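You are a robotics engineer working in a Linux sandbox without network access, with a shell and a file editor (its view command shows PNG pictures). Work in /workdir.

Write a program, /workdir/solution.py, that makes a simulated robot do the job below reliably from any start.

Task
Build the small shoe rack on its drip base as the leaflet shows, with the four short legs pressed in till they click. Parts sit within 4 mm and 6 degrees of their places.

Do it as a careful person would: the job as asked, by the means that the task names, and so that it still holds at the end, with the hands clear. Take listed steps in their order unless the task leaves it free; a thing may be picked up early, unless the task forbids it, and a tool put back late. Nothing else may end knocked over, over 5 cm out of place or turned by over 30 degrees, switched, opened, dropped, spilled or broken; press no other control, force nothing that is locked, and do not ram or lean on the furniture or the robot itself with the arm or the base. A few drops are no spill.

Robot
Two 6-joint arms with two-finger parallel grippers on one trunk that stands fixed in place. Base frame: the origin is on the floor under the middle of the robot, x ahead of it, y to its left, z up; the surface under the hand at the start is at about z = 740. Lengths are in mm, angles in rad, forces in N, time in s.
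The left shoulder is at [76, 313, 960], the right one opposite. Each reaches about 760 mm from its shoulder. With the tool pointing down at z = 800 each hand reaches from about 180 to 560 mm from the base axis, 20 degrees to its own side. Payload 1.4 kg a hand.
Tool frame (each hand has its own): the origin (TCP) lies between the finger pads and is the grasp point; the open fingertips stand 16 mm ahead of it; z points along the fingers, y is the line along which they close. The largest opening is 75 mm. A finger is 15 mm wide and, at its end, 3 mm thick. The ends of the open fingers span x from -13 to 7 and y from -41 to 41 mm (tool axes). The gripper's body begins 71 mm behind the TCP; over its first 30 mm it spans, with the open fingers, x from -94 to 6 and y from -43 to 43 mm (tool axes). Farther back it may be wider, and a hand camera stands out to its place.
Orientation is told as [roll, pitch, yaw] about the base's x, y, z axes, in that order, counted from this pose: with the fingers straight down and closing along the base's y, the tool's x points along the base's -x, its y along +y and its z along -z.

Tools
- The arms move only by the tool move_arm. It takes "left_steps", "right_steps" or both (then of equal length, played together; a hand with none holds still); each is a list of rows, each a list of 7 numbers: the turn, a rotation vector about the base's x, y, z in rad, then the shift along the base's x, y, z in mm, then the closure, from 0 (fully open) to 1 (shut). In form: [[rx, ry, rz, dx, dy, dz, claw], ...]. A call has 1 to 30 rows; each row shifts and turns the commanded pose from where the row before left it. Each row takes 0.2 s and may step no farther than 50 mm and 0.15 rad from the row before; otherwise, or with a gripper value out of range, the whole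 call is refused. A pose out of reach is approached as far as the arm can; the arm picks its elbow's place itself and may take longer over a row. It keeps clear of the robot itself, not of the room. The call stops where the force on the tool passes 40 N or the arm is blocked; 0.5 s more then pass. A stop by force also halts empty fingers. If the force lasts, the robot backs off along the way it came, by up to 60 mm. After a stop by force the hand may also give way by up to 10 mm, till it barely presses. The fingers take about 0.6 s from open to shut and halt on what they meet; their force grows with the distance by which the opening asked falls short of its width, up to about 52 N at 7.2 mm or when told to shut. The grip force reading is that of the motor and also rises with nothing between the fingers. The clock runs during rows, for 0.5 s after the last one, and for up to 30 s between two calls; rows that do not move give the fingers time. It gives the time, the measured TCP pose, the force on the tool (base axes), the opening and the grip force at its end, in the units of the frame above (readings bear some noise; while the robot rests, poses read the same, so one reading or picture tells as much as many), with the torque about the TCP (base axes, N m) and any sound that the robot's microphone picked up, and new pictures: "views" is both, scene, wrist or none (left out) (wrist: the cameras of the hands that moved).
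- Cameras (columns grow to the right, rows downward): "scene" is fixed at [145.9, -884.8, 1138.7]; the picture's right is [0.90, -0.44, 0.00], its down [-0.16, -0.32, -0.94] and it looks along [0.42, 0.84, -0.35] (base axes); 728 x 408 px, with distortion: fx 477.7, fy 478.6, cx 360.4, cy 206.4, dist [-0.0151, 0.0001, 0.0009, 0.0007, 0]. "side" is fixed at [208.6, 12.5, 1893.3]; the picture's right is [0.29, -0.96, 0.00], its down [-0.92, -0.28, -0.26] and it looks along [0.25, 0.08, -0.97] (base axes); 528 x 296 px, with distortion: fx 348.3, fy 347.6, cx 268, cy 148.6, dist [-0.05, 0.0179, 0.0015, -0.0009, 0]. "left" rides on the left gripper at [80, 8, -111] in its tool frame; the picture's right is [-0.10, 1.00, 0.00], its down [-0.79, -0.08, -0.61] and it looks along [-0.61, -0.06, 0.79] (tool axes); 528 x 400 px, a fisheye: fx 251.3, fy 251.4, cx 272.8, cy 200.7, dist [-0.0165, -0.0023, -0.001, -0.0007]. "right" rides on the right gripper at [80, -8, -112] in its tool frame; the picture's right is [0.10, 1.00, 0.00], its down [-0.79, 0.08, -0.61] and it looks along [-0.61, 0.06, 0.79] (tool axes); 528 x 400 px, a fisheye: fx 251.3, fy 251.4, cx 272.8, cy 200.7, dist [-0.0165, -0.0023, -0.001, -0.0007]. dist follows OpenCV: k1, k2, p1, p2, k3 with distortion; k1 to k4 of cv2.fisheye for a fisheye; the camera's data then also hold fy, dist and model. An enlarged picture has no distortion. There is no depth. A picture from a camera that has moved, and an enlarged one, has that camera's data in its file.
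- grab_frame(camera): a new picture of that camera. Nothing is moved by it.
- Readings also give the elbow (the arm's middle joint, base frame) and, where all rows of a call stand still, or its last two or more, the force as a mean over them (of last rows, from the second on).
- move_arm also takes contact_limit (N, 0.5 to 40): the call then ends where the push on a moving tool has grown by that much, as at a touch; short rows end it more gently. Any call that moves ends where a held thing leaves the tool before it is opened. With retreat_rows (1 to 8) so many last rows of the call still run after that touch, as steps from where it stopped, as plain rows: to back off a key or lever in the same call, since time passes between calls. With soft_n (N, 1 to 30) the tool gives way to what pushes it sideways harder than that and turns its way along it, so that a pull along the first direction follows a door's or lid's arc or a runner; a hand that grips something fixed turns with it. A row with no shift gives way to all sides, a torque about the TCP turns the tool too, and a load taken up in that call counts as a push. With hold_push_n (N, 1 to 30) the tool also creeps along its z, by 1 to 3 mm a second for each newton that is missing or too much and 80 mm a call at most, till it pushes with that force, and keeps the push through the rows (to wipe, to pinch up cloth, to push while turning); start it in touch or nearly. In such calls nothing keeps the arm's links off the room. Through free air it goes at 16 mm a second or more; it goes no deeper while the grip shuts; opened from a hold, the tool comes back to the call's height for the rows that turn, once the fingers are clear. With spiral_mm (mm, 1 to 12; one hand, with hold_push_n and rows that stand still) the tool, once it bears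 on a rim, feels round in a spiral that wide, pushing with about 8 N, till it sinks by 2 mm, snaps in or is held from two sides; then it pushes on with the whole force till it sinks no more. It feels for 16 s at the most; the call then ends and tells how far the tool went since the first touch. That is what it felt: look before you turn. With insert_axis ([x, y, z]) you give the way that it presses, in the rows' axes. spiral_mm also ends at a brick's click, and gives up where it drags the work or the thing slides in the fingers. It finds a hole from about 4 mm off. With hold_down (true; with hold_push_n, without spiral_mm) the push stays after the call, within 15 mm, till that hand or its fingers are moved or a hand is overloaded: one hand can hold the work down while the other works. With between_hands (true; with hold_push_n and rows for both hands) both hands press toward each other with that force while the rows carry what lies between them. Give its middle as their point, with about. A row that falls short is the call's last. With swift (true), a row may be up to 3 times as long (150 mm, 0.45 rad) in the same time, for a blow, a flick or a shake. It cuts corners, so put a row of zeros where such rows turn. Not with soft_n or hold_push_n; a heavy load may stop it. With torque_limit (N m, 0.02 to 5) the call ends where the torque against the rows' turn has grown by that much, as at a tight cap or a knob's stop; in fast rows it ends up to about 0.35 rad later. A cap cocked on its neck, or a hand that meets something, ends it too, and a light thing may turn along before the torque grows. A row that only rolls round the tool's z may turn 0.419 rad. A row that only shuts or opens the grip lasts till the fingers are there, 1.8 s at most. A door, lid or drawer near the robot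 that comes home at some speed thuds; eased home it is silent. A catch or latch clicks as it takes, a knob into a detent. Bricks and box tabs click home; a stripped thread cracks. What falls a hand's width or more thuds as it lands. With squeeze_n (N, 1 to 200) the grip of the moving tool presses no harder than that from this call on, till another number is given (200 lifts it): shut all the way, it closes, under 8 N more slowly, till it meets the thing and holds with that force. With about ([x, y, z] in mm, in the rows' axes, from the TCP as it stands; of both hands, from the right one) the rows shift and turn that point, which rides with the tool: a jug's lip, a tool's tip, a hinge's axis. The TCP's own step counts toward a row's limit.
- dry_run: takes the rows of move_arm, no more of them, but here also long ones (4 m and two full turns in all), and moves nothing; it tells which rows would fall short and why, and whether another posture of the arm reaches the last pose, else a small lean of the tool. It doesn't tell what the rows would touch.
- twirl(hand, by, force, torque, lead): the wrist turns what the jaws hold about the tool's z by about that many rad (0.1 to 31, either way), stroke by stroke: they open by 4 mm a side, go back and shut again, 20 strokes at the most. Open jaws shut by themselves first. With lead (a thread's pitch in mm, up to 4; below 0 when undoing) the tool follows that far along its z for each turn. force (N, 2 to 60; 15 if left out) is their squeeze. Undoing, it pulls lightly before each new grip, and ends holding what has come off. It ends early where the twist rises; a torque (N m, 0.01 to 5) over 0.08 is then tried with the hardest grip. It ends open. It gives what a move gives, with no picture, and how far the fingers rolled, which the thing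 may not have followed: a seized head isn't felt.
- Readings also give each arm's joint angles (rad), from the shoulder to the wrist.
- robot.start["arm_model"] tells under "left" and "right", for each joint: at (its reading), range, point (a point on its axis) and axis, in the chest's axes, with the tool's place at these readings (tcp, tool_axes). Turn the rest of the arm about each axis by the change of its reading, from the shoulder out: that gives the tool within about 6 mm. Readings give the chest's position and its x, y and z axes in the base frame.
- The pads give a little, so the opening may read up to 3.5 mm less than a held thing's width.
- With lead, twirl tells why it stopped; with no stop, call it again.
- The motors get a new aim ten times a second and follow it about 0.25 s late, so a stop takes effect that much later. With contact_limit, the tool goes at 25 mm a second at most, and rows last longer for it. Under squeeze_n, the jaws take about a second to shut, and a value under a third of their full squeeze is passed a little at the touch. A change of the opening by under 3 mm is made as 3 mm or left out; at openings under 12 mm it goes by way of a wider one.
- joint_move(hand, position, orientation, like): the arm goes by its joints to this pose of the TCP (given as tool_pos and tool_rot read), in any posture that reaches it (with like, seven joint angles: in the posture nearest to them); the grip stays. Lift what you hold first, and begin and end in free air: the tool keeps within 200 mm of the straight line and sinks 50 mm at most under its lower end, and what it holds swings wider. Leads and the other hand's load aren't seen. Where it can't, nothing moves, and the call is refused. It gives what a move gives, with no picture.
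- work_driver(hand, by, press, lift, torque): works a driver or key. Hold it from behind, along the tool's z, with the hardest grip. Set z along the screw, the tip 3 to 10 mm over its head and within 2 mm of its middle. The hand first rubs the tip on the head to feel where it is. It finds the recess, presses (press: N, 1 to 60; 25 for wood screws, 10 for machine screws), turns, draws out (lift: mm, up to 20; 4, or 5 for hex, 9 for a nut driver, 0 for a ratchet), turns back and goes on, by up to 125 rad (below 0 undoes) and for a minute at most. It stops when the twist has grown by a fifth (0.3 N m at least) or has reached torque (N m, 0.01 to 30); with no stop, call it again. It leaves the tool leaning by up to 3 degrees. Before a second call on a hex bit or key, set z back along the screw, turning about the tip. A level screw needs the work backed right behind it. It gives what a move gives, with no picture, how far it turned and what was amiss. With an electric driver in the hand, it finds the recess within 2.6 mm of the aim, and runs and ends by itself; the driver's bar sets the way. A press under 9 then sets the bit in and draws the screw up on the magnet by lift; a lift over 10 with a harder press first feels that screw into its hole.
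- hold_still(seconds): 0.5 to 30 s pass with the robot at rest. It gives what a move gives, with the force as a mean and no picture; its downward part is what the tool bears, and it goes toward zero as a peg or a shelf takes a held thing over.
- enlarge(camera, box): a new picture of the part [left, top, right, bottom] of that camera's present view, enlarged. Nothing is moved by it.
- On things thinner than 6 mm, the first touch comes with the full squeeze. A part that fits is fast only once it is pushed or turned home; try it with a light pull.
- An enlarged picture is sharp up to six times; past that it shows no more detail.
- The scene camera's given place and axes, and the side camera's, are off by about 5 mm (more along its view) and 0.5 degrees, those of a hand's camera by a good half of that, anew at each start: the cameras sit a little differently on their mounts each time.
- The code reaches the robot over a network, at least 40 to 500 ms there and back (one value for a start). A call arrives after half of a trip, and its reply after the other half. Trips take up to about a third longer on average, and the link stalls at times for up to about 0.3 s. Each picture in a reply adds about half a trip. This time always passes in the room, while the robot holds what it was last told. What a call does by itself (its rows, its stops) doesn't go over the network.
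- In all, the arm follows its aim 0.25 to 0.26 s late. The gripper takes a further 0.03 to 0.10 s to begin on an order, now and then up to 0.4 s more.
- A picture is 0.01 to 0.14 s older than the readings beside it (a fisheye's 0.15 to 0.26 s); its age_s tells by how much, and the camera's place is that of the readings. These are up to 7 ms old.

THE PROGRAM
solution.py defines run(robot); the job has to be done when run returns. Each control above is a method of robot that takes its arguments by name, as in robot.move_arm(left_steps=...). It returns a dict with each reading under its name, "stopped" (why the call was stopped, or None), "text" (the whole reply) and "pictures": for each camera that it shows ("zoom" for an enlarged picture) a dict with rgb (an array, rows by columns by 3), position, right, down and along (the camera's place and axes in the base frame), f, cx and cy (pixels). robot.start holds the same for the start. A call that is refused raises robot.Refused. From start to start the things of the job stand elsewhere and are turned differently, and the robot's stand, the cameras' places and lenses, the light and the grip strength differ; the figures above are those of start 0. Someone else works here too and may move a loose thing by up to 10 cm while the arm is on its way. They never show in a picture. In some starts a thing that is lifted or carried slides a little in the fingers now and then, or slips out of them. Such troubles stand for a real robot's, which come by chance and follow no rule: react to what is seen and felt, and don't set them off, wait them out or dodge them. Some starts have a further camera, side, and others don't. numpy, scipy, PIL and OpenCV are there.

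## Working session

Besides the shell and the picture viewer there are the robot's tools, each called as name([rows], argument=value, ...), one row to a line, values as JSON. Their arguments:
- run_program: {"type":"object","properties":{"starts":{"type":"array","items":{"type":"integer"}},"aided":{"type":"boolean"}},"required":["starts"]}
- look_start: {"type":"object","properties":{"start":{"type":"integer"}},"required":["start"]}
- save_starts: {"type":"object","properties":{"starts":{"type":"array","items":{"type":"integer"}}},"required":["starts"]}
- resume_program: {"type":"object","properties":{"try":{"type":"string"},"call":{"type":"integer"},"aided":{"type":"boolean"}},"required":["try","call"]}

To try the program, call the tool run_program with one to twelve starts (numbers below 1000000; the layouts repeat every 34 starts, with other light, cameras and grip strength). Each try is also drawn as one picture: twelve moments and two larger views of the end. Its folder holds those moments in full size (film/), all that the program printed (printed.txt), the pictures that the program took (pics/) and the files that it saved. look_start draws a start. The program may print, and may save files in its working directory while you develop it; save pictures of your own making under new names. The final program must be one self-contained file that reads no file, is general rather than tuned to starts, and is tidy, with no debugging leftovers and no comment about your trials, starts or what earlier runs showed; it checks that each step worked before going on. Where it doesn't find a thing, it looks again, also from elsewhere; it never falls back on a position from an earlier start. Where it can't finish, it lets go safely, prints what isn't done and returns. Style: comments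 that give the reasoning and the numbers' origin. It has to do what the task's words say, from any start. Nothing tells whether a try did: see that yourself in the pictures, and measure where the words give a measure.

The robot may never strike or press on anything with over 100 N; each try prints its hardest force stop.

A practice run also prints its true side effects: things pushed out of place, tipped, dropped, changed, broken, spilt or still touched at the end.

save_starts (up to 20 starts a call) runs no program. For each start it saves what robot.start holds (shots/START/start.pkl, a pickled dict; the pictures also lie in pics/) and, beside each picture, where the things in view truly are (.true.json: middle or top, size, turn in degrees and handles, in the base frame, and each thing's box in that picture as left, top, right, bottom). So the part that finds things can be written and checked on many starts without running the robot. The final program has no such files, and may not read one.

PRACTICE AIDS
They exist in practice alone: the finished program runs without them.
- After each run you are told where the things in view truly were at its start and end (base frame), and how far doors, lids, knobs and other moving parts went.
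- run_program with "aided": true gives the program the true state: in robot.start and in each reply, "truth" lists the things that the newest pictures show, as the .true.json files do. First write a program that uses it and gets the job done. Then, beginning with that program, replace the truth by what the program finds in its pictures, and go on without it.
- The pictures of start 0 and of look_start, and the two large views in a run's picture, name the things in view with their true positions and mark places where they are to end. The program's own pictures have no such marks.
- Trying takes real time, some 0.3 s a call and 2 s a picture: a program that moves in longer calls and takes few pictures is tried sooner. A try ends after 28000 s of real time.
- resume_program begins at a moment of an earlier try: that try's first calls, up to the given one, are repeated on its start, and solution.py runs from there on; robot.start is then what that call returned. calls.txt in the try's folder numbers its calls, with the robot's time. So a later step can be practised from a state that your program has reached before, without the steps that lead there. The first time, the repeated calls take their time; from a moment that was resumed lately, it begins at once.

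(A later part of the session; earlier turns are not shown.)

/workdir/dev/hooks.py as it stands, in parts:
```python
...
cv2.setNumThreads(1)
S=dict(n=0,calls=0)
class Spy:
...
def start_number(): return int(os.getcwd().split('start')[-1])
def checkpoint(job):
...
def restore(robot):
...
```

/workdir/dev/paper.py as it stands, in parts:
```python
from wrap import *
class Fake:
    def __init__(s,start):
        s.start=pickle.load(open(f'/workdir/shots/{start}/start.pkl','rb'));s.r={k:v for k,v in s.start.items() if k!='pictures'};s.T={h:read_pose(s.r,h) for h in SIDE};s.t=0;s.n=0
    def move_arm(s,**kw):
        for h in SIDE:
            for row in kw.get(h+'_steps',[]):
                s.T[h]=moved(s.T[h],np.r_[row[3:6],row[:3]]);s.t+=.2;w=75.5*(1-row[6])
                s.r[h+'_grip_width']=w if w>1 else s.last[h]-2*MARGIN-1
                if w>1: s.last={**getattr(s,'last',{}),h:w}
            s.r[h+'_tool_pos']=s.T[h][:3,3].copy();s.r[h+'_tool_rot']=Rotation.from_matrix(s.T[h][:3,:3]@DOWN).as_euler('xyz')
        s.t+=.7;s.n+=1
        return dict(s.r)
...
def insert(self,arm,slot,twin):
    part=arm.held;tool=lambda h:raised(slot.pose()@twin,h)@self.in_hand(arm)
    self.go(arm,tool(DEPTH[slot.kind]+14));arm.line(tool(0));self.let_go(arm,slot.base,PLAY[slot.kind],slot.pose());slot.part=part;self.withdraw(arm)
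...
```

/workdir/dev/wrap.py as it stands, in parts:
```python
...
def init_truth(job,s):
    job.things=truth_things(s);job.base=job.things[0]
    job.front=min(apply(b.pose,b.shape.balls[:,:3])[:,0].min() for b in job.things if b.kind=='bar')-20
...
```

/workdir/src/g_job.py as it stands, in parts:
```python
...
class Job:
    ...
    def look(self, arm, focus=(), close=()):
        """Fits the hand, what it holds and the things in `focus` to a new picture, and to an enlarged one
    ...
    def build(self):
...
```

run_program(starts=[1,5,15,28,4,7], aided=true)

```text
start 1: the program crashed; ended at 1 s after 2 calls; force stops 0; side effects: none; picture: runs/015_start1/film.png
truly, at the start (base frame, mm): drip base middle [512.0, 48.0, 754.0], turned -90.0 degrees; long post middle [551.0, 430.0, 811.0], turned -108.0 degrees; long post middle [537.0, 386.0, 811.0], turned -108.0 degrees; long post middle [523.0, 341.0, 811.0], turned -108.0 degrees; long post middle [509.0, 297.0, 811.0], turned -108.0 degrees; side bar middle [301.0, 145.0, 762.0], turned -175.0 degrees; side bar middle [289.0, -35.0, 762.0], turned -173.0 degrees; shelf rod middle [480.0, -183.0, 763.0], turned -3.0 degrees; shelf rod middle [478.0, -221.0, 763.0], turned -3.0 degrees; shelf rod middle [476.0, -259.0, 763.0], turned -3.0 degrees; side bar middle [386.0, 157.0, 762.0], turned -177.0 degrees; side bar middle [369.0, -23.0, 762.0], turned 6.0 degrees; shelf rod middle [475.0, -297.0, 763.0], turned -3.0 degrees; shelf rod middle [473.0, -335.0, 763.0], turned -3.0 degrees; shelf rod middle [471.0, -373.0, 763.0], turned -3.0 degrees; hoop handle middle [411.0, 402.0, 784.0], turned -18.0 degrees
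truly, at the end (base frame, mm): drip base middle [512.0, 48.0, 754.0], turned -90.0 degrees; long post middle [551.0, 430.0, 811.0], turned -108.0 degrees; long post middle [537.0, 386.0, 811.0], turned -108.0 degrees; long post middle [523.0, 341.0, 811.0], turned -108.0 degrees; long post middle [509.0, 297.0, 811.0], turned -108.0 degrees; side bar middle [301.0, 145.0, 762.0], turned -175.0 degrees; side bar middle [289.0, -35.0, 762.0], turned -173.0 degrees; shelf rod middle [480.0, -183.0, 763.0], turned -3.0 degrees; shelf rod middle [478.0, -221.0, 763.0], turned -3.0 degrees; shelf rod middle [476.0, -259.0, 763.0], turned -3.0 degrees; side bar middle [386.0, 157.0, 762.0], turned -177.0 degrees; side bar middle [369.0, -23.0, 762.0], turned 6.0 degrees; shelf rod middle [475.0, -297.0, 763.0], turned -3.0 degrees; shelf rod middle [473.0, -335.0, 763.0], turned -3.0 degrees; shelf rod middle [471.0, -373.0, 763.0], turned -3.0 degrees; hoop handle middle [411.0, 402.0, 784.0], turned -18.0 degrees
  [1] look1 l d [-0.9  7.  -3.2 -0.7 -2.3  3.4] base:0.77[ 0.6 1.3 0.  0.  0. -0. ] 
  [2] look2 r d [ 2.5 -7.9 -1.7 -2.2  0.8  0.8] base:0.87[-0.7 -0.8 0.  0.  0. -0.2] 
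Traceback (most recent call last):
  File "solution.py", line 8, in run
    try: job.build()
         ~~~~~~~~~^^
  File "/workdir/src/g_job.py", line 320, in build
    self.fill(slot)
    ~~~~~~~~~^^^^^^
  File "/workdir/dev/hooks.py", line 19, in <lambda>
    f=getattr(cls,name);setattr(cls,name,lambda self,*a,**k:g(f,self,*a,**k))
                                                            ~^^^^^^^^^^^^^^^
  File "/workdir/dev/hooks.py", line 72, in _
    checkpoint(self);f(self,*a,**k)
    ~~~~~~~~~~^^^^^^
  File "/workdir/dev/hooks.py", line 57, in checkpoint
    pickle.dump((job,S),open(f"ck/{S['calls']:04d}_{S['t']:.1f}.pkl",'wb'))
                                                    ~^^^^^
KeyError: 't'

start 5: the program crashed; ended at 1 s after 2 calls; force stops 0; side effects: none; picture: runs/015_start5/film.png
truly, at the start (base frame, mm): drip base middle [517.0, -72.0, 754.0], turned -88.0 degrees; long post middle [489.0, 355.0, 811.0], turned -91.0 degrees; long post middle [488.0, 309.0, 811.0], turned -91.0 degrees; long post middle [487.0, 262.0, 811.0], turned -91.0 degrees; long post middle [486.0, 215.0, 811.0], turned -91.0 degrees; side bar middle [269.0, 41.0, 762.0], turned 6.0 degrees; side bar middle [296.0, -151.0, 762.0], turned 6.0 degrees; shelf rod middle [562.0, -341.0, 763.0], turned -18.0 degrees; shelf rod middle [551.0, -377.0, 763.0], turned -18.0 degrees; shelf rod middle [539.0, -413.0, 763.0], turned -18.0 degrees; side bar middle [353.0, 45.0, 762.0], turned -163.0 degrees; side bar middle [366.0, -187.0, 762.0], turned 11.0 degrees; shelf rod middle [527.0, -449.0, 763.0], turned -18.0 degrees; shelf rod middle [516.0, -485.0, 763.0], turned -18.0 degrees; shelf rod middle [504.0, -521.0, 763.0], turned -18.0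 degrees; hoop handle middle [362.0, 288.0, 784.0], turned -1.0 degrees
truly, at the end (base frame, mm): drip base middle [517.0, -72.0, 754.0], turned -88.0 degrees; long post middle [489.0, 355.0, 811.0], turned -91.0 degrees; long post middle [488.0, 309.0, 811.0], turned -91.0 degrees; long post middle [487.0, 262.0, 811.0], turned -91.0 degrees; long post middle [486.0, 215.0, 811.0], turned -91.0 degrees; side bar middle [269.0, 41.0, 762.0], turned 6.0 degrees; side bar middle [296.0, -151.0, 762.0], turned 6.0 degrees; shelf rod middle [562.0, -341.0, 763.0], turned -18.0 degrees; shelf rod middle [551.0, -377.0, 763.0], turned -18.0 degrees; shelf rod middle [539.0, -413.0, 763.0], turned -18.0 degrees; side bar middle [353.0, 45.0, 762.0], turned -163.0 degrees; side bar middle [366.0, -187.0, 762.0], turned 11.0 degrees; shelf rod middle [527.0, -449.0, 763.0], turned -18.0 degrees; shelf rod middle [516.0, -485.0, 763.0], turned -18.0 degrees; shelf rod middle [504.0, -521.0, 763.0], turned -18.0 degrees; hoop handle middle [362.0, 288.0, 784.0], turned -1.0 degrees
  [1] look1 l d [2.  8.8 0.4 2.  2.9 2.4] base:0.87[-0.6 0.3 0.  0.  0.  0.1] 
  [2] look2 r d [-2.1  4.7  0.2  3.1 -2.  -5.2] base:0.86[0.5 0.3 0. 0. 0. 0.1] 
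Traceback (most recent call last):
  File "solution.py", line 8, in run
    try: job.build()
         ~~~~~~~~~^^
  File "/workdir/src/g_job.py", line 320, in build
    self.fill(slot)
    ~~~~~~~~~^^^^^^
  File "/workdir/dev/hooks.py", line 19, in <lambda>
    f=getattr(cls,name);setattr(cls,name,lambda self,*a,**k:g(f,self,*a,**k))
                                                            ~^^^^^^^^^^^^^^^
  File "/workdir/dev/hooks.py", line 72, in _
    checkpoint(self);f(self,*a,**k)
    ~~~~~~~~~~^^^^^^
  File "/workdir/dev/hooks.py", line 57, in checkpoint
    pickle.dump((job,S),open(f"ck/{S['calls']:04d}_{S['t']:.1f}.pkl",'wb'))
                                                    ~^^^^^
KeyError: 't'

start 15: the program crashed; ended at 1 s after 2 calls; force stops 0; side effects: none; picture: runs/015_start15/film.png
truly, at the start (base frame, mm): drip base middle [510.0, -65.0, 754.0], turned -87.0 degrees; long post middle [558.0, 391.0, 811.0], turned -97.0 degrees; long post middle [552.0, 345.0, 811.0], turned -97.0 degrees; long post middle [546.0, 299.0, 811.0], turned -97.0 degrees; long post middle [541.0, 252.0, 811.0], turned -97.0 degrees; side bar middle [274.0, 89.0, 762.0], turned -15.0 degrees; side bar middle [269.0, -164.0, 762.0], turned -176.0 degrees; shelf rod middle [513.0, -331.0, 763.0], turned 14.0 degrees; shelf rod middle [522.0, -368.0, 763.0], turned 14.0 degrees; shelf rod middle [531.0, -405.0, 763.0], turned 14.0 degrees; side bar middle [348.0, 68.0, 762.0], turned 172.0 degrees; side bar middle [345.0, -152.0, 762.0], turned 7.0 degrees; shelf rod middle [540.0, -442.0, 763.0], turned 14.0 degrees; shelf rod middle [549.0, -479.0, 763.0], turned 14.0 degrees; shelf rod middle [559.0, -515.0, 763.0], turned 14.0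 degrees; hoop handle middle [425.0, 337.0, 784.0], turned -7.0 degrees
truly, at the end (base frame, mm): drip base middle [510.0, -65.0, 754.0], turned -87.0 degrees; long post middle [558.0, 391.0, 811.0], turned -97.0 degrees; long post middle [552.0, 345.0, 811.0], turned -97.0 degrees; long post middle [546.0, 299.0, 811.0], turned -97.0 degrees; long post middle [541.0, 252.0, 811.0], turned -97.0 degrees; side bar middle [274.0, 89.0, 762.0], turned -15.0 degrees; side bar middle [269.0, -164.0, 762.0], turned -176.0 degrees; shelf rod middle [513.0, -331.0, 763.0], turned 14.0 degrees; shelf rod middle [522.0, -368.0, 763.0], turned 14.0 degrees; shelf rod middle [531.0, -405.0, 763.0], turned 14.0 degrees; side bar middle [348.0, 68.0, 762.0], turned 172.0 degrees; side bar middle [345.0, -152.0, 762.0], turned 7.0 degrees; shelf rod middle [540.0, -442.0, 763.0], turned 14.0 degrees; shelf rod middle [549.0, -479.0, 763.0], turned 14.0 degrees; shelf rod middle [559.0, -515.0, 763.0], turned 14.0 degrees; hoop handle middle [425.0, 337.0, 784.0], turned -7.0 degrees
  [1] look1 l d [-0.7  2.7  1.1 -1.  -0.4  0.8] base:0.80[ 0.2 1.1 0.  0.  0. -0.1] 
  [2] look2 r d [-0.8 -0.8  0.9  2.2  0.9 -2.3] base:0.83[ 0.1 -1.  0.  0.  0. -0.1] 
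Traceback (most recent call last):
  File "solution.py", line 8, in run
    try: job.build()
         ~~~~~~~~~^^
  File "/workdir/src/g_job.py", line 320, in build
    self.fill(slot)
    ~~~~~~~~~^^^^^^
  File "/workdir/dev/hooks.py", line 19, in <lambda>
    f=getattr(cls,name);setattr(cls,name,lambda self,*a,**k:g(f,self,*a,**k))
                                                            ~^^^^^^^^^^^^^^^
  File "/workdir/dev/hooks.py", line 72, in _
    checkpoint(self);f(self,*a,**k)
    ~~~~~~~~~~^^^^^^
  File "/workdir/dev/hooks.py", line 57, in checkpoint
    pickle.dump((job,S),open(f"ck/{S['calls']:04d}_{S['t']:.1f}.pkl",'wb'))
                                                    ~^^^^^
KeyError: 't'

start 28: the program crashed; ended at 1 s after 2 calls; force stops 0; side effects: none; picture: runs/015_start28/film.png
truly, at the start (base frame, mm): drip base middle [551.0, 80.0, 754.0], turned -91.0 degrees; long post middle [624.0, 485.0, 811.0], turned -91.0 degrees; long post middle [623.0, 438.0, 811.0], turned -91.0 degrees; long post middle [623.0, 391.0, 811.0], turned -91.0 degrees; long post middle [622.0, 345.0, 811.0], turned -91.0 degrees; side bar middle [333.0, 240.0, 762.0], turned 171.0 degrees; side bar middle [352.0, -93.0, 762.0], turned 173.0 degrees; shelf rod middle [537.0, -209.0, 763.0], turned 23.0 degrees; shelf rod middle [552.0, -244.0, 763.0], turned 23.0 degrees; shelf rod middle [567.0, -279.0, 763.0], turned 23.0 degrees; side bar middle [419.0, 133.0, 762.0], turned -176.0 degrees; side bar middle [296.0, -97.0, 762.0], turned -179.0 degrees; shelf rod middle [582.0, -314.0, 763.0], turned 23.0 degrees; shelf rod middle [597.0, -349.0, 763.0], turned 23.0 degrees; shelf rod middle [611.0, -384.0, 763.0], turned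 23.0 degrees; hoop handle middle [498.0, 417.0, 784.0], turned -1.0 degrees
truly, at the end (base frame, mm): drip base middle [551.0, 80.0, 754.0], turned -91.0 degrees; long post middle [624.0, 485.0, 811.0], turned -91.0 degrees; long post middle [623.0, 438.0, 811.0], turned -91.0 degrees; long post middle [623.0, 391.0, 811.0], turned -91.0 degrees; long post middle [622.0, 345.0, 811.0], turned -91.0 degrees; side bar middle [333.0, 240.0, 762.0], turned 171.0 degrees; side bar middle [352.0, -93.0, 762.0], turned 173.0 degrees; shelf rod middle [537.0, -209.0, 763.0], turned 23.0 degrees; shelf rod middle [552.0, -244.0, 763.0], turned 23.0 degrees; shelf rod middle [567.0, -279.0, 763.0], turned 23.0 degrees; side bar middle [419.0, 133.0, 762.0], turned -176.0 degrees; side bar middle [296.0, -97.0, 762.0], turned -179.0 degrees; shelf rod middle [582.0, -314.0, 763.0], turned 23.0 degrees; shelf rod middle [597.0, -349.0, 763.0], turned 23.0 degrees; shelf rod middle [611.0, -384.0, 763.0], turned 23.0 degrees; hoop handle middle [498.0, 417.0, 784.0], turned -1.0 degrees
  [1] look1 l d [ -4.3   1.3 -11.9  -1.9  -0.2  -2.8] base:0.59[ 0.1 1.2 0.  0.  0. -0.1] 
  [2] look2 r d [-3.9  9.3  1.2  4.4 -2.3  2.2] base:0.83[ 0.4 -1.2 0.  0.  0. -0.2] 
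Traceback (most recent call last):
  File "solution.py", line 8, in run
    try: job.build()
         ~~~~~~~~~^^
  File "/workdir/src/g_job.py", line 320, in build
    self.fill(slot)
    ~~~~~~~~~^^^^^^
  File "/workdir/dev/hooks.py", line 19, in <lambda>
    f=getattr(cls,name);setattr(cls,name,lambda self,*a,**k:g(f,self,*a,**k))
                                                            ~^^^^^^^^^^^^^^^
  File "/workdir/dev/hooks.py", line 72, in _
    checkpoint(self);f(self,*a,**k)
    ~~~~~~~~~~^^^^^^
  File "/workdir/dev/hooks.py", line 57, in checkpoint
    pickle.dump((job,S),open(f"ck/{S['calls']:04d}_{S['t']:.1f}.pkl",'wb'))
                                                    ~^^^^^
KeyError: 't'

start 4: the program crashed; ended at 1 s after 2 calls; force stops 0; side effects: none; picture: runs/015_start4/film.png
truly, at the start (base frame, mm): drip base middle [501.0, -18.0, 754.0], turned -88.0 degrees; long post middle [493.0, 399.0, 811.0], turned -73.0 degrees; long post middle [506.0, 355.0, 811.0], turned -73.0 degrees; long post middle [519.0, 310.0, 811.0], turned -73.0 degrees; long post middle [533.0, 265.0, 811.0], turned -73.0 degrees; side bar middle [279.0, 38.0, 762.0], turned 165.0 degrees; side bar middle [300.0, -146.0, 762.0], turned -174.0 degrees; shelf rod middle [517.0, -293.0, 763.0], turned -12.0 degrees; shelf rod middle [509.0, -330.0, 763.0], turned -12.0 degrees; shelf rod middle [501.0, -368.0, 763.0], turned -12.0 degrees; side bar middle [339.0, 49.0, 762.0], turned 180.0 degrees; side bar middle [361.0, -154.0, 762.0], turned -4.0 degrees; shelf rod middle [493.0, -405.0, 763.0], turned -12.0 degrees; shelf rod middle [485.0, -442.0, 763.0], turned -12.0 degrees; shelf rod middle [477.0, -479.0, 763.0], turned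 -12.0 degrees; hoop handle middle [393.0, 297.0, 784.0], turned 17.0 degrees
truly, at the end (base frame, mm): drip base middle [501.0, -18.0, 754.0], turned -88.0 degrees; long post middle [493.0, 399.0, 811.0], turned -73.0 degrees; long post middle [506.0, 355.0, 811.0], turned -73.0 degrees; long post middle [519.0, 310.0, 811.0], turned -73.0 degrees; long post middle [533.0, 265.0, 811.0], turned -73.0 degrees; side bar middle [279.0, 38.0, 762.0], turned 165.0 degrees; side bar middle [300.0, -146.0, 762.0], turned -174.0 degrees; shelf rod middle [517.0, -293.0, 763.0], turned -12.0 degrees; shelf rod middle [509.0, -330.0, 763.0], turned -12.0 degrees; shelf rod middle [501.0, -368.0, 763.0], turned -12.0 degrees; side bar middle [339.0, 49.0, 762.0], turned 180.0 degrees; side bar middle [361.0, -154.0, 762.0], turned -4.0 degrees; shelf rod middle [493.0, -405.0, 763.0], turned -12.0 degrees; shelf rod middle [485.0, -442.0, 763.0], turned -12.0 degrees; shelf rod middle [477.0, -479.0, 763.0], turned -12.0 degrees; hoop handle middle [393.0, 297.0, 784.0], turned 17.0 degrees
  [1] look1 l d [ 3.2  9.4 -1.9  5.3  0.6 -2.2] base:0.81[-1.1 0.3 0.  0.  0. -0.2] 
  [2] look2 r d [ 2.  -9.2  1.7 -1.7  3.7 -2.8] base:0.85[0. 0.3 0. 0. 0. 0. ] 
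Traceback (most recent call last):
  File "solution.py", line 8, in run
    try: job.build()
         ~~~~~~~~~^^
  File "/workdir/src/g_job.py", line 320, in build
    self.fill(slot)
    ~~~~~~~~~^^^^^^
  File "/workdir/dev/hooks.py", line 19, in <lambda>
    f=getattr(cls,name);setattr(cls,name,lambda self,*a,**k:g(f,self,*a,**k))
                                                            ~^^^^^^^^^^^^^^^
  File "/workdir/dev/hooks.py", line 72, in _
    checkpoint(self);f(self,*a,**k)
    ~~~~~~~~~~^^^^^^
  File "/workdir/dev/hooks.py", line 57, in checkpoint
    pickle.dump((job,S),open(f"ck/{S['calls']:04d}_{S['t']:.1f}.pkl",'wb'))
                                                    ~^^^^^
KeyError: 't'

start 7: the program crashed; ended at 1 s after 2 calls; force stops 0; side effects: none; picture: runs/015_start7/film.png
truly, at the start (base frame, mm): drip base middle [626.0, 29.0, 754.0], turned 84.0 degrees; long post middle [607.0, 430.0, 811.0], turned -81.0 degrees; long post middle [614.0, 384.0, 811.0], turned -81.0 degrees; long post middle [621.0, 338.0, 811.0], turned -81.0 degrees; long post middle [628.0, 292.0, 811.0], turned -81.0 degrees; side bar middle [459.0, 35.0, 762.0], turned -9.0 degrees; side bar middle [317.0, -106.0, 762.0], turned 168.0 degrees; shelf rod middle [530.0, -274.0, 763.0], turned 12.0 degrees; shelf rod middle [538.0, -311.0, 763.0], turned 12.0 degrees; shelf rod middle [546.0, -348.0, 763.0], turned 12.0 degrees; side bar middle [371.0, 253.0, 762.0], turned -180.0 degrees; side bar middle [392.0, -88.0, 762.0], turned 12.0 degrees; shelf rod middle [554.0, -386.0, 763.0], turned 12.0 degrees; shelf rod middle [561.0, -423.0, 763.0], turned 12.0 degrees; shelf rod middle [569.0, -460.0, 763.0], turned 12.0 degrees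; hoop handle middle [494.0, 342.0, 784.0], turned 9.0 degrees
truly, at the end (base frame, mm): drip base middle [626.0, 29.0, 754.0], turned 84.0 degrees; long post middle [607.0, 430.0, 811.0], turned -81.0 degrees; long post middle [614.0, 384.0, 811.0], turned -81.0 degrees; long post middle [621.0, 338.0, 811.0], turned -81.0 degrees; long post middle [628.0, 292.0, 811.0], turned -81.0 degrees; side bar middle [459.0, 35.0, 762.0], turned -9.0 degrees; side bar middle [317.0, -106.0, 762.0], turned 168.0 degrees; shelf rod middle [530.0, -274.0, 763.0], turned 12.0 degrees; shelf rod middle [538.0, -311.0, 763.0], turned 12.0 degrees; shelf rod middle [546.0, -348.0, 763.0], turned 12.0 degrees; side bar middle [371.0, 253.0, 762.0], turned -180.0 degrees; side bar middle [392.0, -88.0, 762.0], turned 12.0 degrees; shelf rod middle [554.0, -386.0, 763.0], turned 12.0 degrees; shelf rod middle [561.0, -423.0, 763.0], turned 12.0 degrees; shelf rod middle [569.0, -460.0, 763.0], turned 12.0 degrees; hoop handle middle [494.0, 342.0, 784.0], turned 9.0 degrees
  [1] look1 l d [ 2.4 -1.  -0.4 -2.1 -0.3 -1.1] base:0.83[-0.2 -0.2 0.  0.  0.  0.1] 
  [2] look2 r d [-1.7  0.1 -0.6  1.3  0.3 -3. ] base:0.86[-0.6 0.4 0.  0.  0. -0. ] 
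Traceback (most recent call last):
  File "solution.py", line 8, in run
    try: job.build()
         ~~~~~~~~~^^
  File "/workdir/src/g_job.py", line 320, in build
    self.fill(slot)
    ~~~~~~~~~^^^^^^
  File "/workdir/dev/hooks.py", line 19, in <lambda>
    f=getattr(cls,name);setattr(cls,name,lambda self,*a,**k:g(f,self,*a,**k))
                                                            ~^^^^^^^^^^^^^^^
  File "/workdir/dev/hooks.py", line 72, in _
    checkpoint(self);f(self,*a,**k)
    ~~~~~~~~~~^^^^^^
  File "/workdir/dev/hooks.py", line 57, in checkpoint
    pickle.dump((job,S),open(f"ck/{S['calls']:04d}_{S['t']:.1f}.pkl",'wb'))
                                                    ~^^^^^
KeyError: 't'
```

```bash
cd /workdir && sed -i "s/^S=dict(n=0,calls=0)/S=dict(n=0,calls=0,t=0)/" dev/hooks.py && cat > solution.py <<'EOF'
import sys;sys.path.insert(0,'/workdir/dev')
from hooks import *
def run(robot):
    try:
        job=restore(robot)
        if job is None:
            job=Job(Spy(robot));init_truth(job,start_number())
            for arm in job.arms: job.look(arm)
        job.build();msg='DONE'
    except Exception as e: traceback.print_exc(file=sys.stdout);msg=repr(e)
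    print(' '*2600+msg)
EOF
cd dev && cat > t14.py <<'EOF'
from hooks import *
import paper
job=Job(Spy(paper.Fake(1)));init_truth(job,1);os.chdir('/tmp');checkpoint(job)
EOF
python3 t14.py
```

```text
Traceback (most recent call last):
  File "/workdir/dev/t14.py", line 3, in <module>
    job=Job(Spy(paper.Fake(1)));init_truth(job,1);os.chdir('/tmp');checkpoint(job)
            ~~~^^^^^^^^^^^^^^^
  File "/workdir/dev/hooks.py", line 8, in __init__
    def __init__(s,r): s.r=r;s.start=r.start;s.Refused=r.Refused
                                                       ^^^^^^^^^
AttributeError: 'Fake' object has no attribute 'Refused'
```

```bash
cd /workdir/dev && sed -i 's/^class Fake:/class Fake:\n    Refused=KeyError/' paper.py && python3 t14.py
```

```text
CHECKPOINT call 0 t 0 cpu 0
```

run_program(starts=[1,5,15,28,4,7], aided=true)

```text
start 1: the program ran to its end; ended at 1131 s after 541 calls; force stops 0; side effects: none; picture: runs/016_start1/film.png
truly, at the start (base frame, mm): drip base middle [512.0, 48.0, 754.0], turned -90.0 degrees; long post middle [551.0, 430.0, 811.0], turned -108.0 degrees; long post middle [537.0, 386.0, 811.0], turned -108.0 degrees; long post middle [523.0, 341.0, 811.0], turned -108.0 degrees; long post middle [509.0, 297.0, 811.0], turned -108.0 degrees; side bar middle [301.0, 145.0, 762.0], turned -175.0 degrees; side bar middle [289.0, -35.0, 762.0], turned -173.0 degrees; shelf rod middle [480.0, -183.0, 763.0], turned -3.0 degrees; shelf rod middle [478.0, -221.0, 763.0], turned -3.0 degrees; shelf rod middle [476.0, -259.0, 763.0], turned -3.0 degrees; side bar middle [386.0, 157.0, 762.0], turned -177.0 degrees; side bar middle [369.0, -23.0, 762.0], turned 6.0 degrees; shelf rod middle [475.0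, -297.0, 763.0], turned -3.0 degrees; shelf rod middle [473.0, -335.0, 763.0], turned -3.0 degrees; shelf rod middle [471.0, -373.0, 763.0], turned -3.0 degrees; hoop handle middle [411.0, 402.0, 784.0], turned -18.0 degrees
truly, at the end (base frame, mm): drip base middle [513.0, 48.0, 754.0], turned -90.0 degrees; long post middle [443.0, -106.0, 877.0], turned -164.0 degrees; long post middle [443.0, 204.0, 877.0], turned -134.0 degrees; long post middle [583.0, -106.0, 877.0], turned -151.0 degrees; long post middle [583.0, 203.0, 877.0], turned -64.0 degrees; side bar middle [513.0, -107.0, 810.0], turned 90.0 degrees; side bar middle [514.0, 203.0, 810.0], turned -90.0 degrees; shelf rod middle [555.0, 60.0, 957.0], turned 89.0 degrees; shelf rod middle [474.0, 54.0, 823.0], turned 90.0 degrees; shelf rod middle [475.0, 52.0, 957.0], turned 89.0 degrees; side bar middle [513.0, 204.0, 944.0], turned -90.0 degrees; side bar middle [512.0, -106.0, 944.0], turned 90.0 degrees; shelf rod middle [513.0, 50.0, 951.0], turned 90.0 degrees; shelf rod middle [553.0, 49.0, 817.0], turned 90.0 degrees; shelf rod middle [513.0, 50.0, 817.0], turned 90.0 degrees; hoop handle middle [513.0, 204.0, 984.0], turned -90.0 degrees
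                                                                                                                                                                                                                                                                                                                                                                                                                                                                                                                                                                                                                                                                                                                                                                                                                                                                                                                                                                                                                                                                                                                                                                                                                                                                                                                                                                                                                                                                                                                                                                                                                                                                                                                                                                                                                                                                                                                                                                                                                                                                                                                                                                                                                                                                                                                                                                                                                                                                                                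                                                                                               DONE

start 5: the program ran to its end; ended at 825 s after 408 calls; force stops 0; side effects: tr bar11 is still touched; picture: runs/016_start5/film.png
truly, at the start (base frame, mm): drip base middle [517.0, -72.0, 754.0], turned -88.0 degrees; long post middle [489.0, 355.0, 811.0], turned -91.0 degrees; long post middle [488.0, 309.0, 811.0], turned -91.0 degrees; long post middle [487.0, 262.0, 811.0], turned -91.0 degrees; long post middle [486.0, 215.0, 811.0], turned -91.0 degrees; side bar middle [269.0, 41.0, 762.0], turned 6.0 degrees; side bar middle [296.0, -151.0, 762.0], turned 6.0 degrees; shelf rod middle [562.0, -341.0, 763.0], turned -18.0 degrees; shelf rod middle [551.0, -377.0, 763.0], turned -18.0 degrees; shelf rod middle [539.0, -413.0, 763.0], turned -18.0 degrees; side bar middle [353.0, 45.0, 762.0], turned -163.0 degrees; side bar middle [366.0, -187.0, 762.0], turned 11.0 degrees; shelf rod middle [527.0, -449.0, 763.0], turned -18.0 degrees; shelf rod middle [516.0, -485.0, 763.0], turned -18.0 degrees; shelf rod middle [504.0, -521.0, 763.0], turned -18.0 degrees; hoop handle middle [362.0, 288.0, 784.0], turned -1.0 degrees
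truly, at the end (base frame, mm): drip base middle [517.0, -72.0, 754.0], turned -88.0 degrees; long post middle [442.0, 80.0, 877.0], turned -133.0 degrees; long post middle [582.0, 85.0, 877.0], turned -118.0 degrees; long post middle [454.0, -229.0, 877.0], turned -147.0 degrees; long post middle [593.0, -224.0, 877.0], turned -116.0 degrees; side bar middle [512.0, 83.0, 810.0], turned -88.0 degrees; side bar middle [296.0, -151.0, 762.0], turned 6.0 degrees; shelf rod middle [562.0, -341.0, 763.0], turned -18.0 degrees; shelf rod middle [478.0, -72.0, 817.0], turned 92.0 degrees; shelf rod middle [539.0, -413.0, 763.0], turned -18.0 degrees; side bar middle [523.0, -227.0, 810.0], turned 92.0 degrees; side bar middle [532.0, -222.0, 964.0], turned 95.0 degrees; shelf rod middle [527.0, -449.0, 763.0], turned -18.0 degrees; shelf rod middle [557.0, -69.0, 817.0], turned 92.0 degrees; shelf rod middle [517.0, -67.0, 823.0], turned 92.0 degrees; hoop handle middle [362.0, 288.0, 784.0], turned -1.0 degrees
                                                                                                                                                                                                                                                                                                                                                                                                                                                                                                                                                                                                                                                                                                                                                                                                                                                                                                                                                                                                                                                                                                                                                                                                                                                                                                                                                                                                                              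                                                                                                                                                                                                                                                                                                                                                                                                                                                                                                                                                                                                                                                                                                                                                                                                                                                                                                                                                                                                                                                                                                                                     Trouble("the bar doesn't go in")

start 15: the program ran to its end; ended at 989 s after 496 calls; force stops 0; side effects: tr rod12 is still touched; picture: runs/016_start15/film.png
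truly, at the start (base frame, mm): drip base middle [510.0, -65.0, 754.0], turned -87.0 degrees; long post middle [558.0, 391.0, 811.0], turned -97.0 degrees; long post middle [552.0, 345.0, 811.0], turned -97.0 degrees; long post middle [546.0, 299.0, 811.0], turned -97.0 degrees; long post middle [541.0, 252.0, 811.0], turned -97.0 degrees; side bar middle [274.0, 89.0, 762.0], turned -15.0 degrees; side bar middle [269.0, -164.0, 762.0], turned -176.0 degrees; shelf rod middle [513.0, -331.0, 763.0], turned 14.0 degrees; shelf rod middle [522.0, -368.0, 763.0], turned 14.0 degrees; shelf rod middle [531.0, -405.0, 763.0], turned 14.0 degrees; side bar middle [348.0, 68.0, 762.0], turned 172.0 degrees; side bar middle [345.0, -152.0, 762.0], turned 7.0 degrees; shelf rod middle [540.0, -442.0, 763.0], turned 14.0 degrees; shelf rod middle [549.0, -479.0, 763.0], turned 14.0 degrees; shelf rod middle [559.0, -515.0, 763.0], turned 14.0 degrees; hoop handle middle [425.0, 337.0, 784.0], turned -7.0 degrees
truly, at the end (base frame, mm): drip base middle [511.0, -65.0, 754.0], turned -87.0 degrees; long post middle [575.0, 95.0, 877.0], turned -129.0 degrees; long post middle [435.0, 88.0, 877.0], turned -133.0 degrees; long post middle [453.0, -222.0, 877.0], turned -149.0 degrees; long post middle [593.0, -214.0, 877.0], turned -118.0 degrees; side bar middle [507.0, 95.0, 944.0], turned -87.0 degrees; side bar middle [503.0, 90.0, 810.0], turned -87.0 degrees; shelf rod middle [551.0, -64.0, 817.0], turned 93.0 degrees; shelf rod middle [512.0, -64.0, 817.0], turned 93.0 degrees; shelf rod middle [532.0, -408.0, 763.0], turned 14.0 degrees; side bar middle [520.0, -220.0, 810.0], turned 93.0 degrees; side bar middle [526.0, -216.0, 944.0], turned 93.0 degrees;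 shelf rod middle [541.0, -445.0, 763.0], turned 14.0 degrees; shelf rod middle [471.0, -67.0, 817.0], turned 93.0 degrees; shelf rod middle [556.0, -53.0, 957.0], turned 94.0 degrees; hoop handle middle [425.0, 337.0, 784.0], turned -7.0 degrees
                                                                                                                                                                                                                                                                                                                                                                                                                                                                                                                                                                                                                                                                                                                                                                                                                                                                                                                                                                                                                                                                                                                                                                                                                                                                                                                                                                                                                                                                                                                                                                                                                                                                                                                                                                                                                                                                                                                                                                                                                                                                                                                                                                                                                                         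                                                                                                                                                                                                                                                                                                                          Trouble("the rod doesn't go in")

start 28: the program ran to its end; ended at 303 s after 152 calls; force stops 0; side effects: none; picture: runs/016_start28/film.png
truly, at the start (base frame, mm): drip base middle [551.0, 80.0, 754.0], turned -91.0 degrees; long post middle [624.0, 485.0, 811.0], turned -91.0 degrees; long post middle [623.0, 438.0, 811.0], turned -91.0 degrees; long post middle [623.0, 391.0, 811.0], turned -91.0 degrees; long post middle [622.0, 345.0, 811.0], turned -91.0 degrees; side bar middle [333.0, 240.0, 762.0], turned 171.0 degrees; side bar middle [352.0, -93.0, 762.0], turned 173.0 degrees; shelf rod middle [537.0, -209.0, 763.0], turned 23.0 degrees; shelf rod middle [552.0, -244.0, 763.0], turned 23.0 degrees; shelf rod middle [567.0, -279.0, 763.0], turned 23.0 degrees; side bar middle [419.0, 133.0, 762.0], turned -176.0 degrees; side bar middle [296.0, -97.0, 762.0], turned -179.0 degrees; shelf rod middle [582.0, -314.0, 763.0], turned 23.0 degrees; shelf rod middle [597.0, -349.0, 763.0], turned 23.0 degrees; shelf rod middle [611.0, -384.0, 763.0], turned 23.0 degrees; hoop handle middle [498.0, 417.0, 784.0], turned -1.0 degrees
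truly, at the end (base frame, mm): drip base middle [551.0, 79.0, 754.0], turned -91.0 degrees; long post middle [624.0, 484.0, 811.0], turned -91.0 degrees; long post middle [624.0, 438.0, 811.0], turned -91.0 degrees; long post middle [623.0, 391.0, 811.0], turned -91.0 degrees; long post middle [623.0, 344.0, 811.0], turned -91.0 degrees; side bar middle [333.0, 240.0, 762.0], turned 171.0 degrees; side bar middle [348.0, -10.0, 762.0], turned 174.0 degrees; shelf rod middle [537.0, -209.0, 763.0], turned 23.0 degrees; shelf rod middle [552.0, -244.0, 763.0], turned 23.0 degrees; shelf rod middle [567.0, -279.0, 763.0], turned 23.0 degrees; side bar middle [419.0, 133.0, 762.0], turned -176.0 degrees; side bar middle [555.0, 234.0, 810.0], turned -91.0 degrees; shelf rod middle [582.0, -314.0, 763.0], turned 23.0 degrees; shelf rod middle [597.0, -349.0, 763.0], turned 23.0 degrees; shelf rod middle [611.0, -384.0, 763.0], turned 23.0 degrees; hoop handle middle [498.0, 416.0, 784.0], turned -1.0 degrees
                                                                                                                                                                                                                                                                                                                                                                                                                                                                                                                                                                                                                                                                                                                                                                                                                                                                                                                                                                                                                                                                                                                                                                                                                                                                                                                                                                                                                                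                                                                                                                                                                                                                                                                                                                                                                                                                                                                                                                                                                                                                                                                                                                                                                                                                                                                                                                                                                                                                                                                                                                              Trouble("the bar isn't where it was")

start 4: the program ran to its end; ended at 434 s after 203 calls; force stops 0; side effects: tr bar01 is still touched; picture: runs/016_start4/film.png
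truly, at the start (base frame, mm): drip base middle [501.0, -18.0, 754.0], turned -88.0 degrees; long post middle [493.0, 399.0, 811.0], turned -73.0 degrees; long post middle [506.0, 355.0, 811.0], turned -73.0 degrees; long post middle [519.0, 310.0, 811.0], turned -73.0 degrees; long post middle [533.0, 265.0, 811.0], turned -73.0 degrees; side bar middle [279.0, 38.0, 762.0], turned 165.0 degrees; side bar middle [300.0, -146.0, 762.0], turned -174.0 degrees; shelf rod middle [517.0, -293.0, 763.0], turned -12.0 degrees; shelf rod middle [509.0, -330.0, 763.0], turned -12.0 degrees; shelf rod middle [501.0, -368.0, 763.0], turned -12.0 degrees; side bar middle [339.0, 49.0, 762.0], turned 180.0 degrees; side bar middle [361.0, -154.0, 762.0], turned -4.0 degrees; shelf rod middle [493.0, -405.0, 763.0], turned -12.0 degrees; shelf rod middle [485.0, -442.0, 763.0], turned -12.0 degrees; shelf rod middle [477.0, -479.0, 763.0], turned -12.0 degrees; hoop handle middle [393.0, 297.0, 784.0], turned 17.0 degrees
truly, at the end (base frame, mm): drip base middle [502.0, -17.0, 754.0], turned -88.0 degrees; long post middle [493.0, 399.0, 811.0], turned -74.0 degrees; long post middle [506.0, 354.0, 811.0], turned -74.0 degrees; long post middle [519.0, 310.0, 811.0], turned -74.0 degrees; long post middle [533.0, 265.0, 811.0], turned -74.0 degrees; side bar middle [279.0, 38.0, 762.0], turned 165.0 degrees; side bar middle [500.0, 130.0, 830.0], turned -87.0 degrees; shelf rod middle [517.0, -293.0, 763.0], turned -12.0 degrees; shelf rod middle [509.0, -330.0, 763.0], turned -12.0 degrees; shelf rod middle [501.0, -368.0, 763.0], turned -12.0 degrees; side bar middle [506.0, -172.0, 810.0], turned 92.0 degrees; side bar middle [361.0, -154.0, 762.0], turned -4.0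 degrees; shelf rod middle [493.0, -405.0, 763.0], turned -12.0 degrees; shelf rod middle [485.0, -442.0, 763.0], turned -12.0 degrees; shelf rod middle [477.0, -479.0, 763.0], turned -12.0 degrees; hoop handle middle [393.0, 297.0, 784.0], turned 16.0 degrees
                                                                                                                                                                                                                                                                                                                                                                                                                                                                                                                                                                                                                                                                                                                                                                                                                                                                                                                                                                                                                                                                                                                                                                                                                                                                                                                                                                                                                                                                                                                                                                                                                                                                                                                                                                                                                                                                                                                                                                                                                                                                                                                                                                                                                           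                                                                                                                                                                                                                                                                                                                                        Trouble("the bar doesn't go in")

start 7: the program ran to its end; ended at 184 s after 76 calls; force stops 0; side effects: tr leg2 is still touched; picture: runs/016_start7/film.png
truly, at the start (base frame, mm): drip base middle [626.0, 29.0, 754.0], turned 84.0 degrees; long post middle [607.0, 430.0, 811.0], turned -81.0 degrees; long post middle [614.0, 384.0, 811.0], turned -81.0 degrees; long post middle [621.0, 338.0, 811.0], turned -81.0 degrees; long post middle [628.0, 292.0, 811.0], turned -81.0 degrees; side bar middle [459.0, 35.0, 762.0], turned -9.0 degrees; side bar middle [317.0, -106.0, 762.0], turned 168.0 degrees; shelf rod middle [530.0, -274.0, 763.0], turned 12.0 degrees; shelf rod middle [538.0, -311.0, 763.0], turned 12.0 degrees; shelf rod middle [546.0, -348.0, 763.0], turned 12.0 degrees; side bar middle [371.0, 253.0, 762.0], turned -180.0 degrees; side bar middle [392.0, -88.0, 762.0], turned 12.0 degrees; shelf rod middle [554.0, -386.0, 763.0], turned 12.0 degrees; shelf rod middle [561.0, -423.0, 763.0], turned 12.0 degrees; shelf rod middle [569.0, -460.0, 763.0], turned 12.0 degrees; hoop handle middle [494.0, 342.0, 784.0], turned 9.0 degrees
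truly, at the end (base frame, mm): drip base middle [626.0, 29.0, 754.0], turned 84.0 degrees; long post middle [607.0, 430.0, 811.0], turned -81.0 degrees; long post middle [614.0, 384.0, 811.0], turned -81.0 degrees; long post middle [621.0, 338.0, 811.0], turned -81.0 degrees; long post middle [628.0, 292.0, 811.0], turned -81.0 degrees; side bar middle [459.0, 35.0, 762.0], turned -9.0 degrees; side bar middle [317.0, -106.0, 762.0], turned 168.0 degrees; shelf rod middle [530.0, -274.0, 763.0], turned 12.0 degrees; shelf rod middle [538.0, -311.0, 763.0], turned 12.0 degrees; shelf rod middle [546.0, -348.0, 763.0], turned 12.0 degrees; side bar middle [371.0, 253.0, 762.0], turned -180.0 degrees; side bar middle [392.0, -88.0, 762.0], turned 12.0 degrees; shelf rod middle [554.0, -386.0, 763.0], turned 12.0 degrees; shelf rod middle [561.0, -423.0, 763.0], turned 12.0 degrees; shelf rod middle [569.0, -460.0, 763.0], turned 12.0 degrees; hoop handle middle [494.0, 342.0, 784.0], turned 9.0 degrees
                                                                                                                                                                                                                                                                                                                                                                                                                                                                                                                                                                                                                                                                                                                                                                                                                                                                                                                                                                                                                                                                                                                                                                                                                                                                                                                                                                                                                                    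                                                                                                                                                                                                                                                                                                                                                                                                                                                                                                                                                                                                                                                                                                                                                                                                                                                                                                                                                                                                                           Trouble('the right arm was stopped: stopped in row 4 (right hand): the arm was blocked; the commanded pose is now the measured one')
```

```bash
cd /workdir; grep -h "PLACED\|^==\|CHECK" runs/016_start1/printed.txt | cut -c1-170 | tail -45
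```

```text
CHECKPOINT call 138 t 280.7 cpu 11
== bar cost 0.9 right [ 0.  0. 27.] z[ 0.   -0.5  -0.87] 
PLACED bar [-0.27 -0.95 -0.51  0.09  0.24 -0.07] [155.07   0.96  47.44]
CHECKPOINT call 163 t 333.6 cpu 12
== rod cost 0.7 right [-0. -1.  3.] z[ 0.    0.5  -0.87] 
PLACED rod [-1.07  0.08  1.73  0.17 -0.    0.08] [ 0.51 41.56 78.85]
CHECKPOINT call 192 t 391.1 cpu 14
== rod cost 0.8 right [-0. -1.  3.] z[ 0.    0.5  -0.87] 
PLACED rod [-0.96  0.02  1.34  0.07 -0.    0.03] [-0.71  1.43 78.22]
CHECKPOINT call 216 t 441.6 cpu 16
== rod cost 0.7 right [-0. -1.  3.] z[ 0.    0.5  -0.87] 
PLACED rod [-1.53  0.11  6.14 -0.18 -0.   -0.59] [ -0.89 -38.13  82.67]
CHECKPOINT call 245 t 499.9 cpu 19
== post cost 1.2 left [ 0.  0. 94.] z[ 0.77  0.   -0.64] 
PLACED post [-0.09  0.4   0.05 -0.5  -0.06  0.05] [-156.7    67.4    72.28]
CHECKPOINT call 270 t 551.3 cpu 20
== post cost 1.1 left [ 0.  0. 94.] z[ 0.87  0.   -0.5 ] 
PLACED post [ 0.22 -0.3  -0.19  0.51 -0.37 -0.  ] [154.93  70.45  72.21]
CHECKPOINT call 295 t 605.9 cpu 22
== post cost 0.6 left [ 0.  0. 94.] z[ 0.5   0.   -0.87] 
PLACED post [-0.4  -0.68  2.17 -1.23  0.79  0.03] [-154.34  -69.04   73.21]
CHECKPOINT call 318 t 651.4 cpu 24
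== post cost 0.6 left [ 0.  0. 94.] z[ 0.64  0.   -0.77] 
PLACED post [-0.04 -0.    1.61  0.05  0.05  0.15] [156.86 -66.36  75.82]
CHECKPOINT call 342 t 703.5 cpu 25
== bar cost 1.5 left [ 0. 20. 27.] z[ 0.    0.34 -0.94] 
PLACED bar [-0.4  -1.87  0.89  0.01  1.   -0.69] [-155.48   -2.13  183.21]
CHECKPOINT call 376 t 770.2 cpu 28
== bar cost 2.7 left [ 0. 40. 27.] z[ 0.   -0.77 -0.64] 
PLACED bar [ 0.23  1.29 -0.83 -0.02  0.61  0.11] [156.35  -3.57 181.72]
CHECKPOINT call 412 t 846.3 cpu 30
== rod cost 1.1 right [ -0. -22.   3.] z[ 0.    0.5  -0.87] 
PLACED rod [ 0.12  0.31 10.95 -0.31  0.   -0.71] [  0.06  39.3  221.82]
CHECKPOINT call 439 t 908.4 cpu 32
== rod cost 1.4 right [-0. -2.  2.] z[ 0.    0.64 -0.77] 
PLACED rod [-1.54 -0.01 -8.66  0.02  0.    0.21] [  0.69   1.19 202.12]
CHECKPOINT call 465 t 962.3 cpu 34
== rod cost 1.4 right [-0. -1.  3.] z[ 0.    0.5  -0.87] 
PLACED rod [-1.53  0.08 10.58 -0.04  0.   -0.49] [  0.58 -38.85 221.27]
CHECKPOINT call 489 t 1011.0 cpu 36
== handle cost 0.8 left [ 0.  0. 67.] z[ 0.    0.5  -0.87] 
PLACED handle [ 0.14 -0.99  2.59 -0.25 -0.26  0.08] [-154.79   -0.24  208.39]
CHECKPOINT call 514 t 1064.7 cpu 38
== handle cost 2.2 left [ 0.  0. 67.] z[ 0.13  0.87 -0.48] 
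PLACED handle [-0.04 -1.56 -1.34  0.32  0.43  0.27] [156.08   0.14 206.4 ]
```

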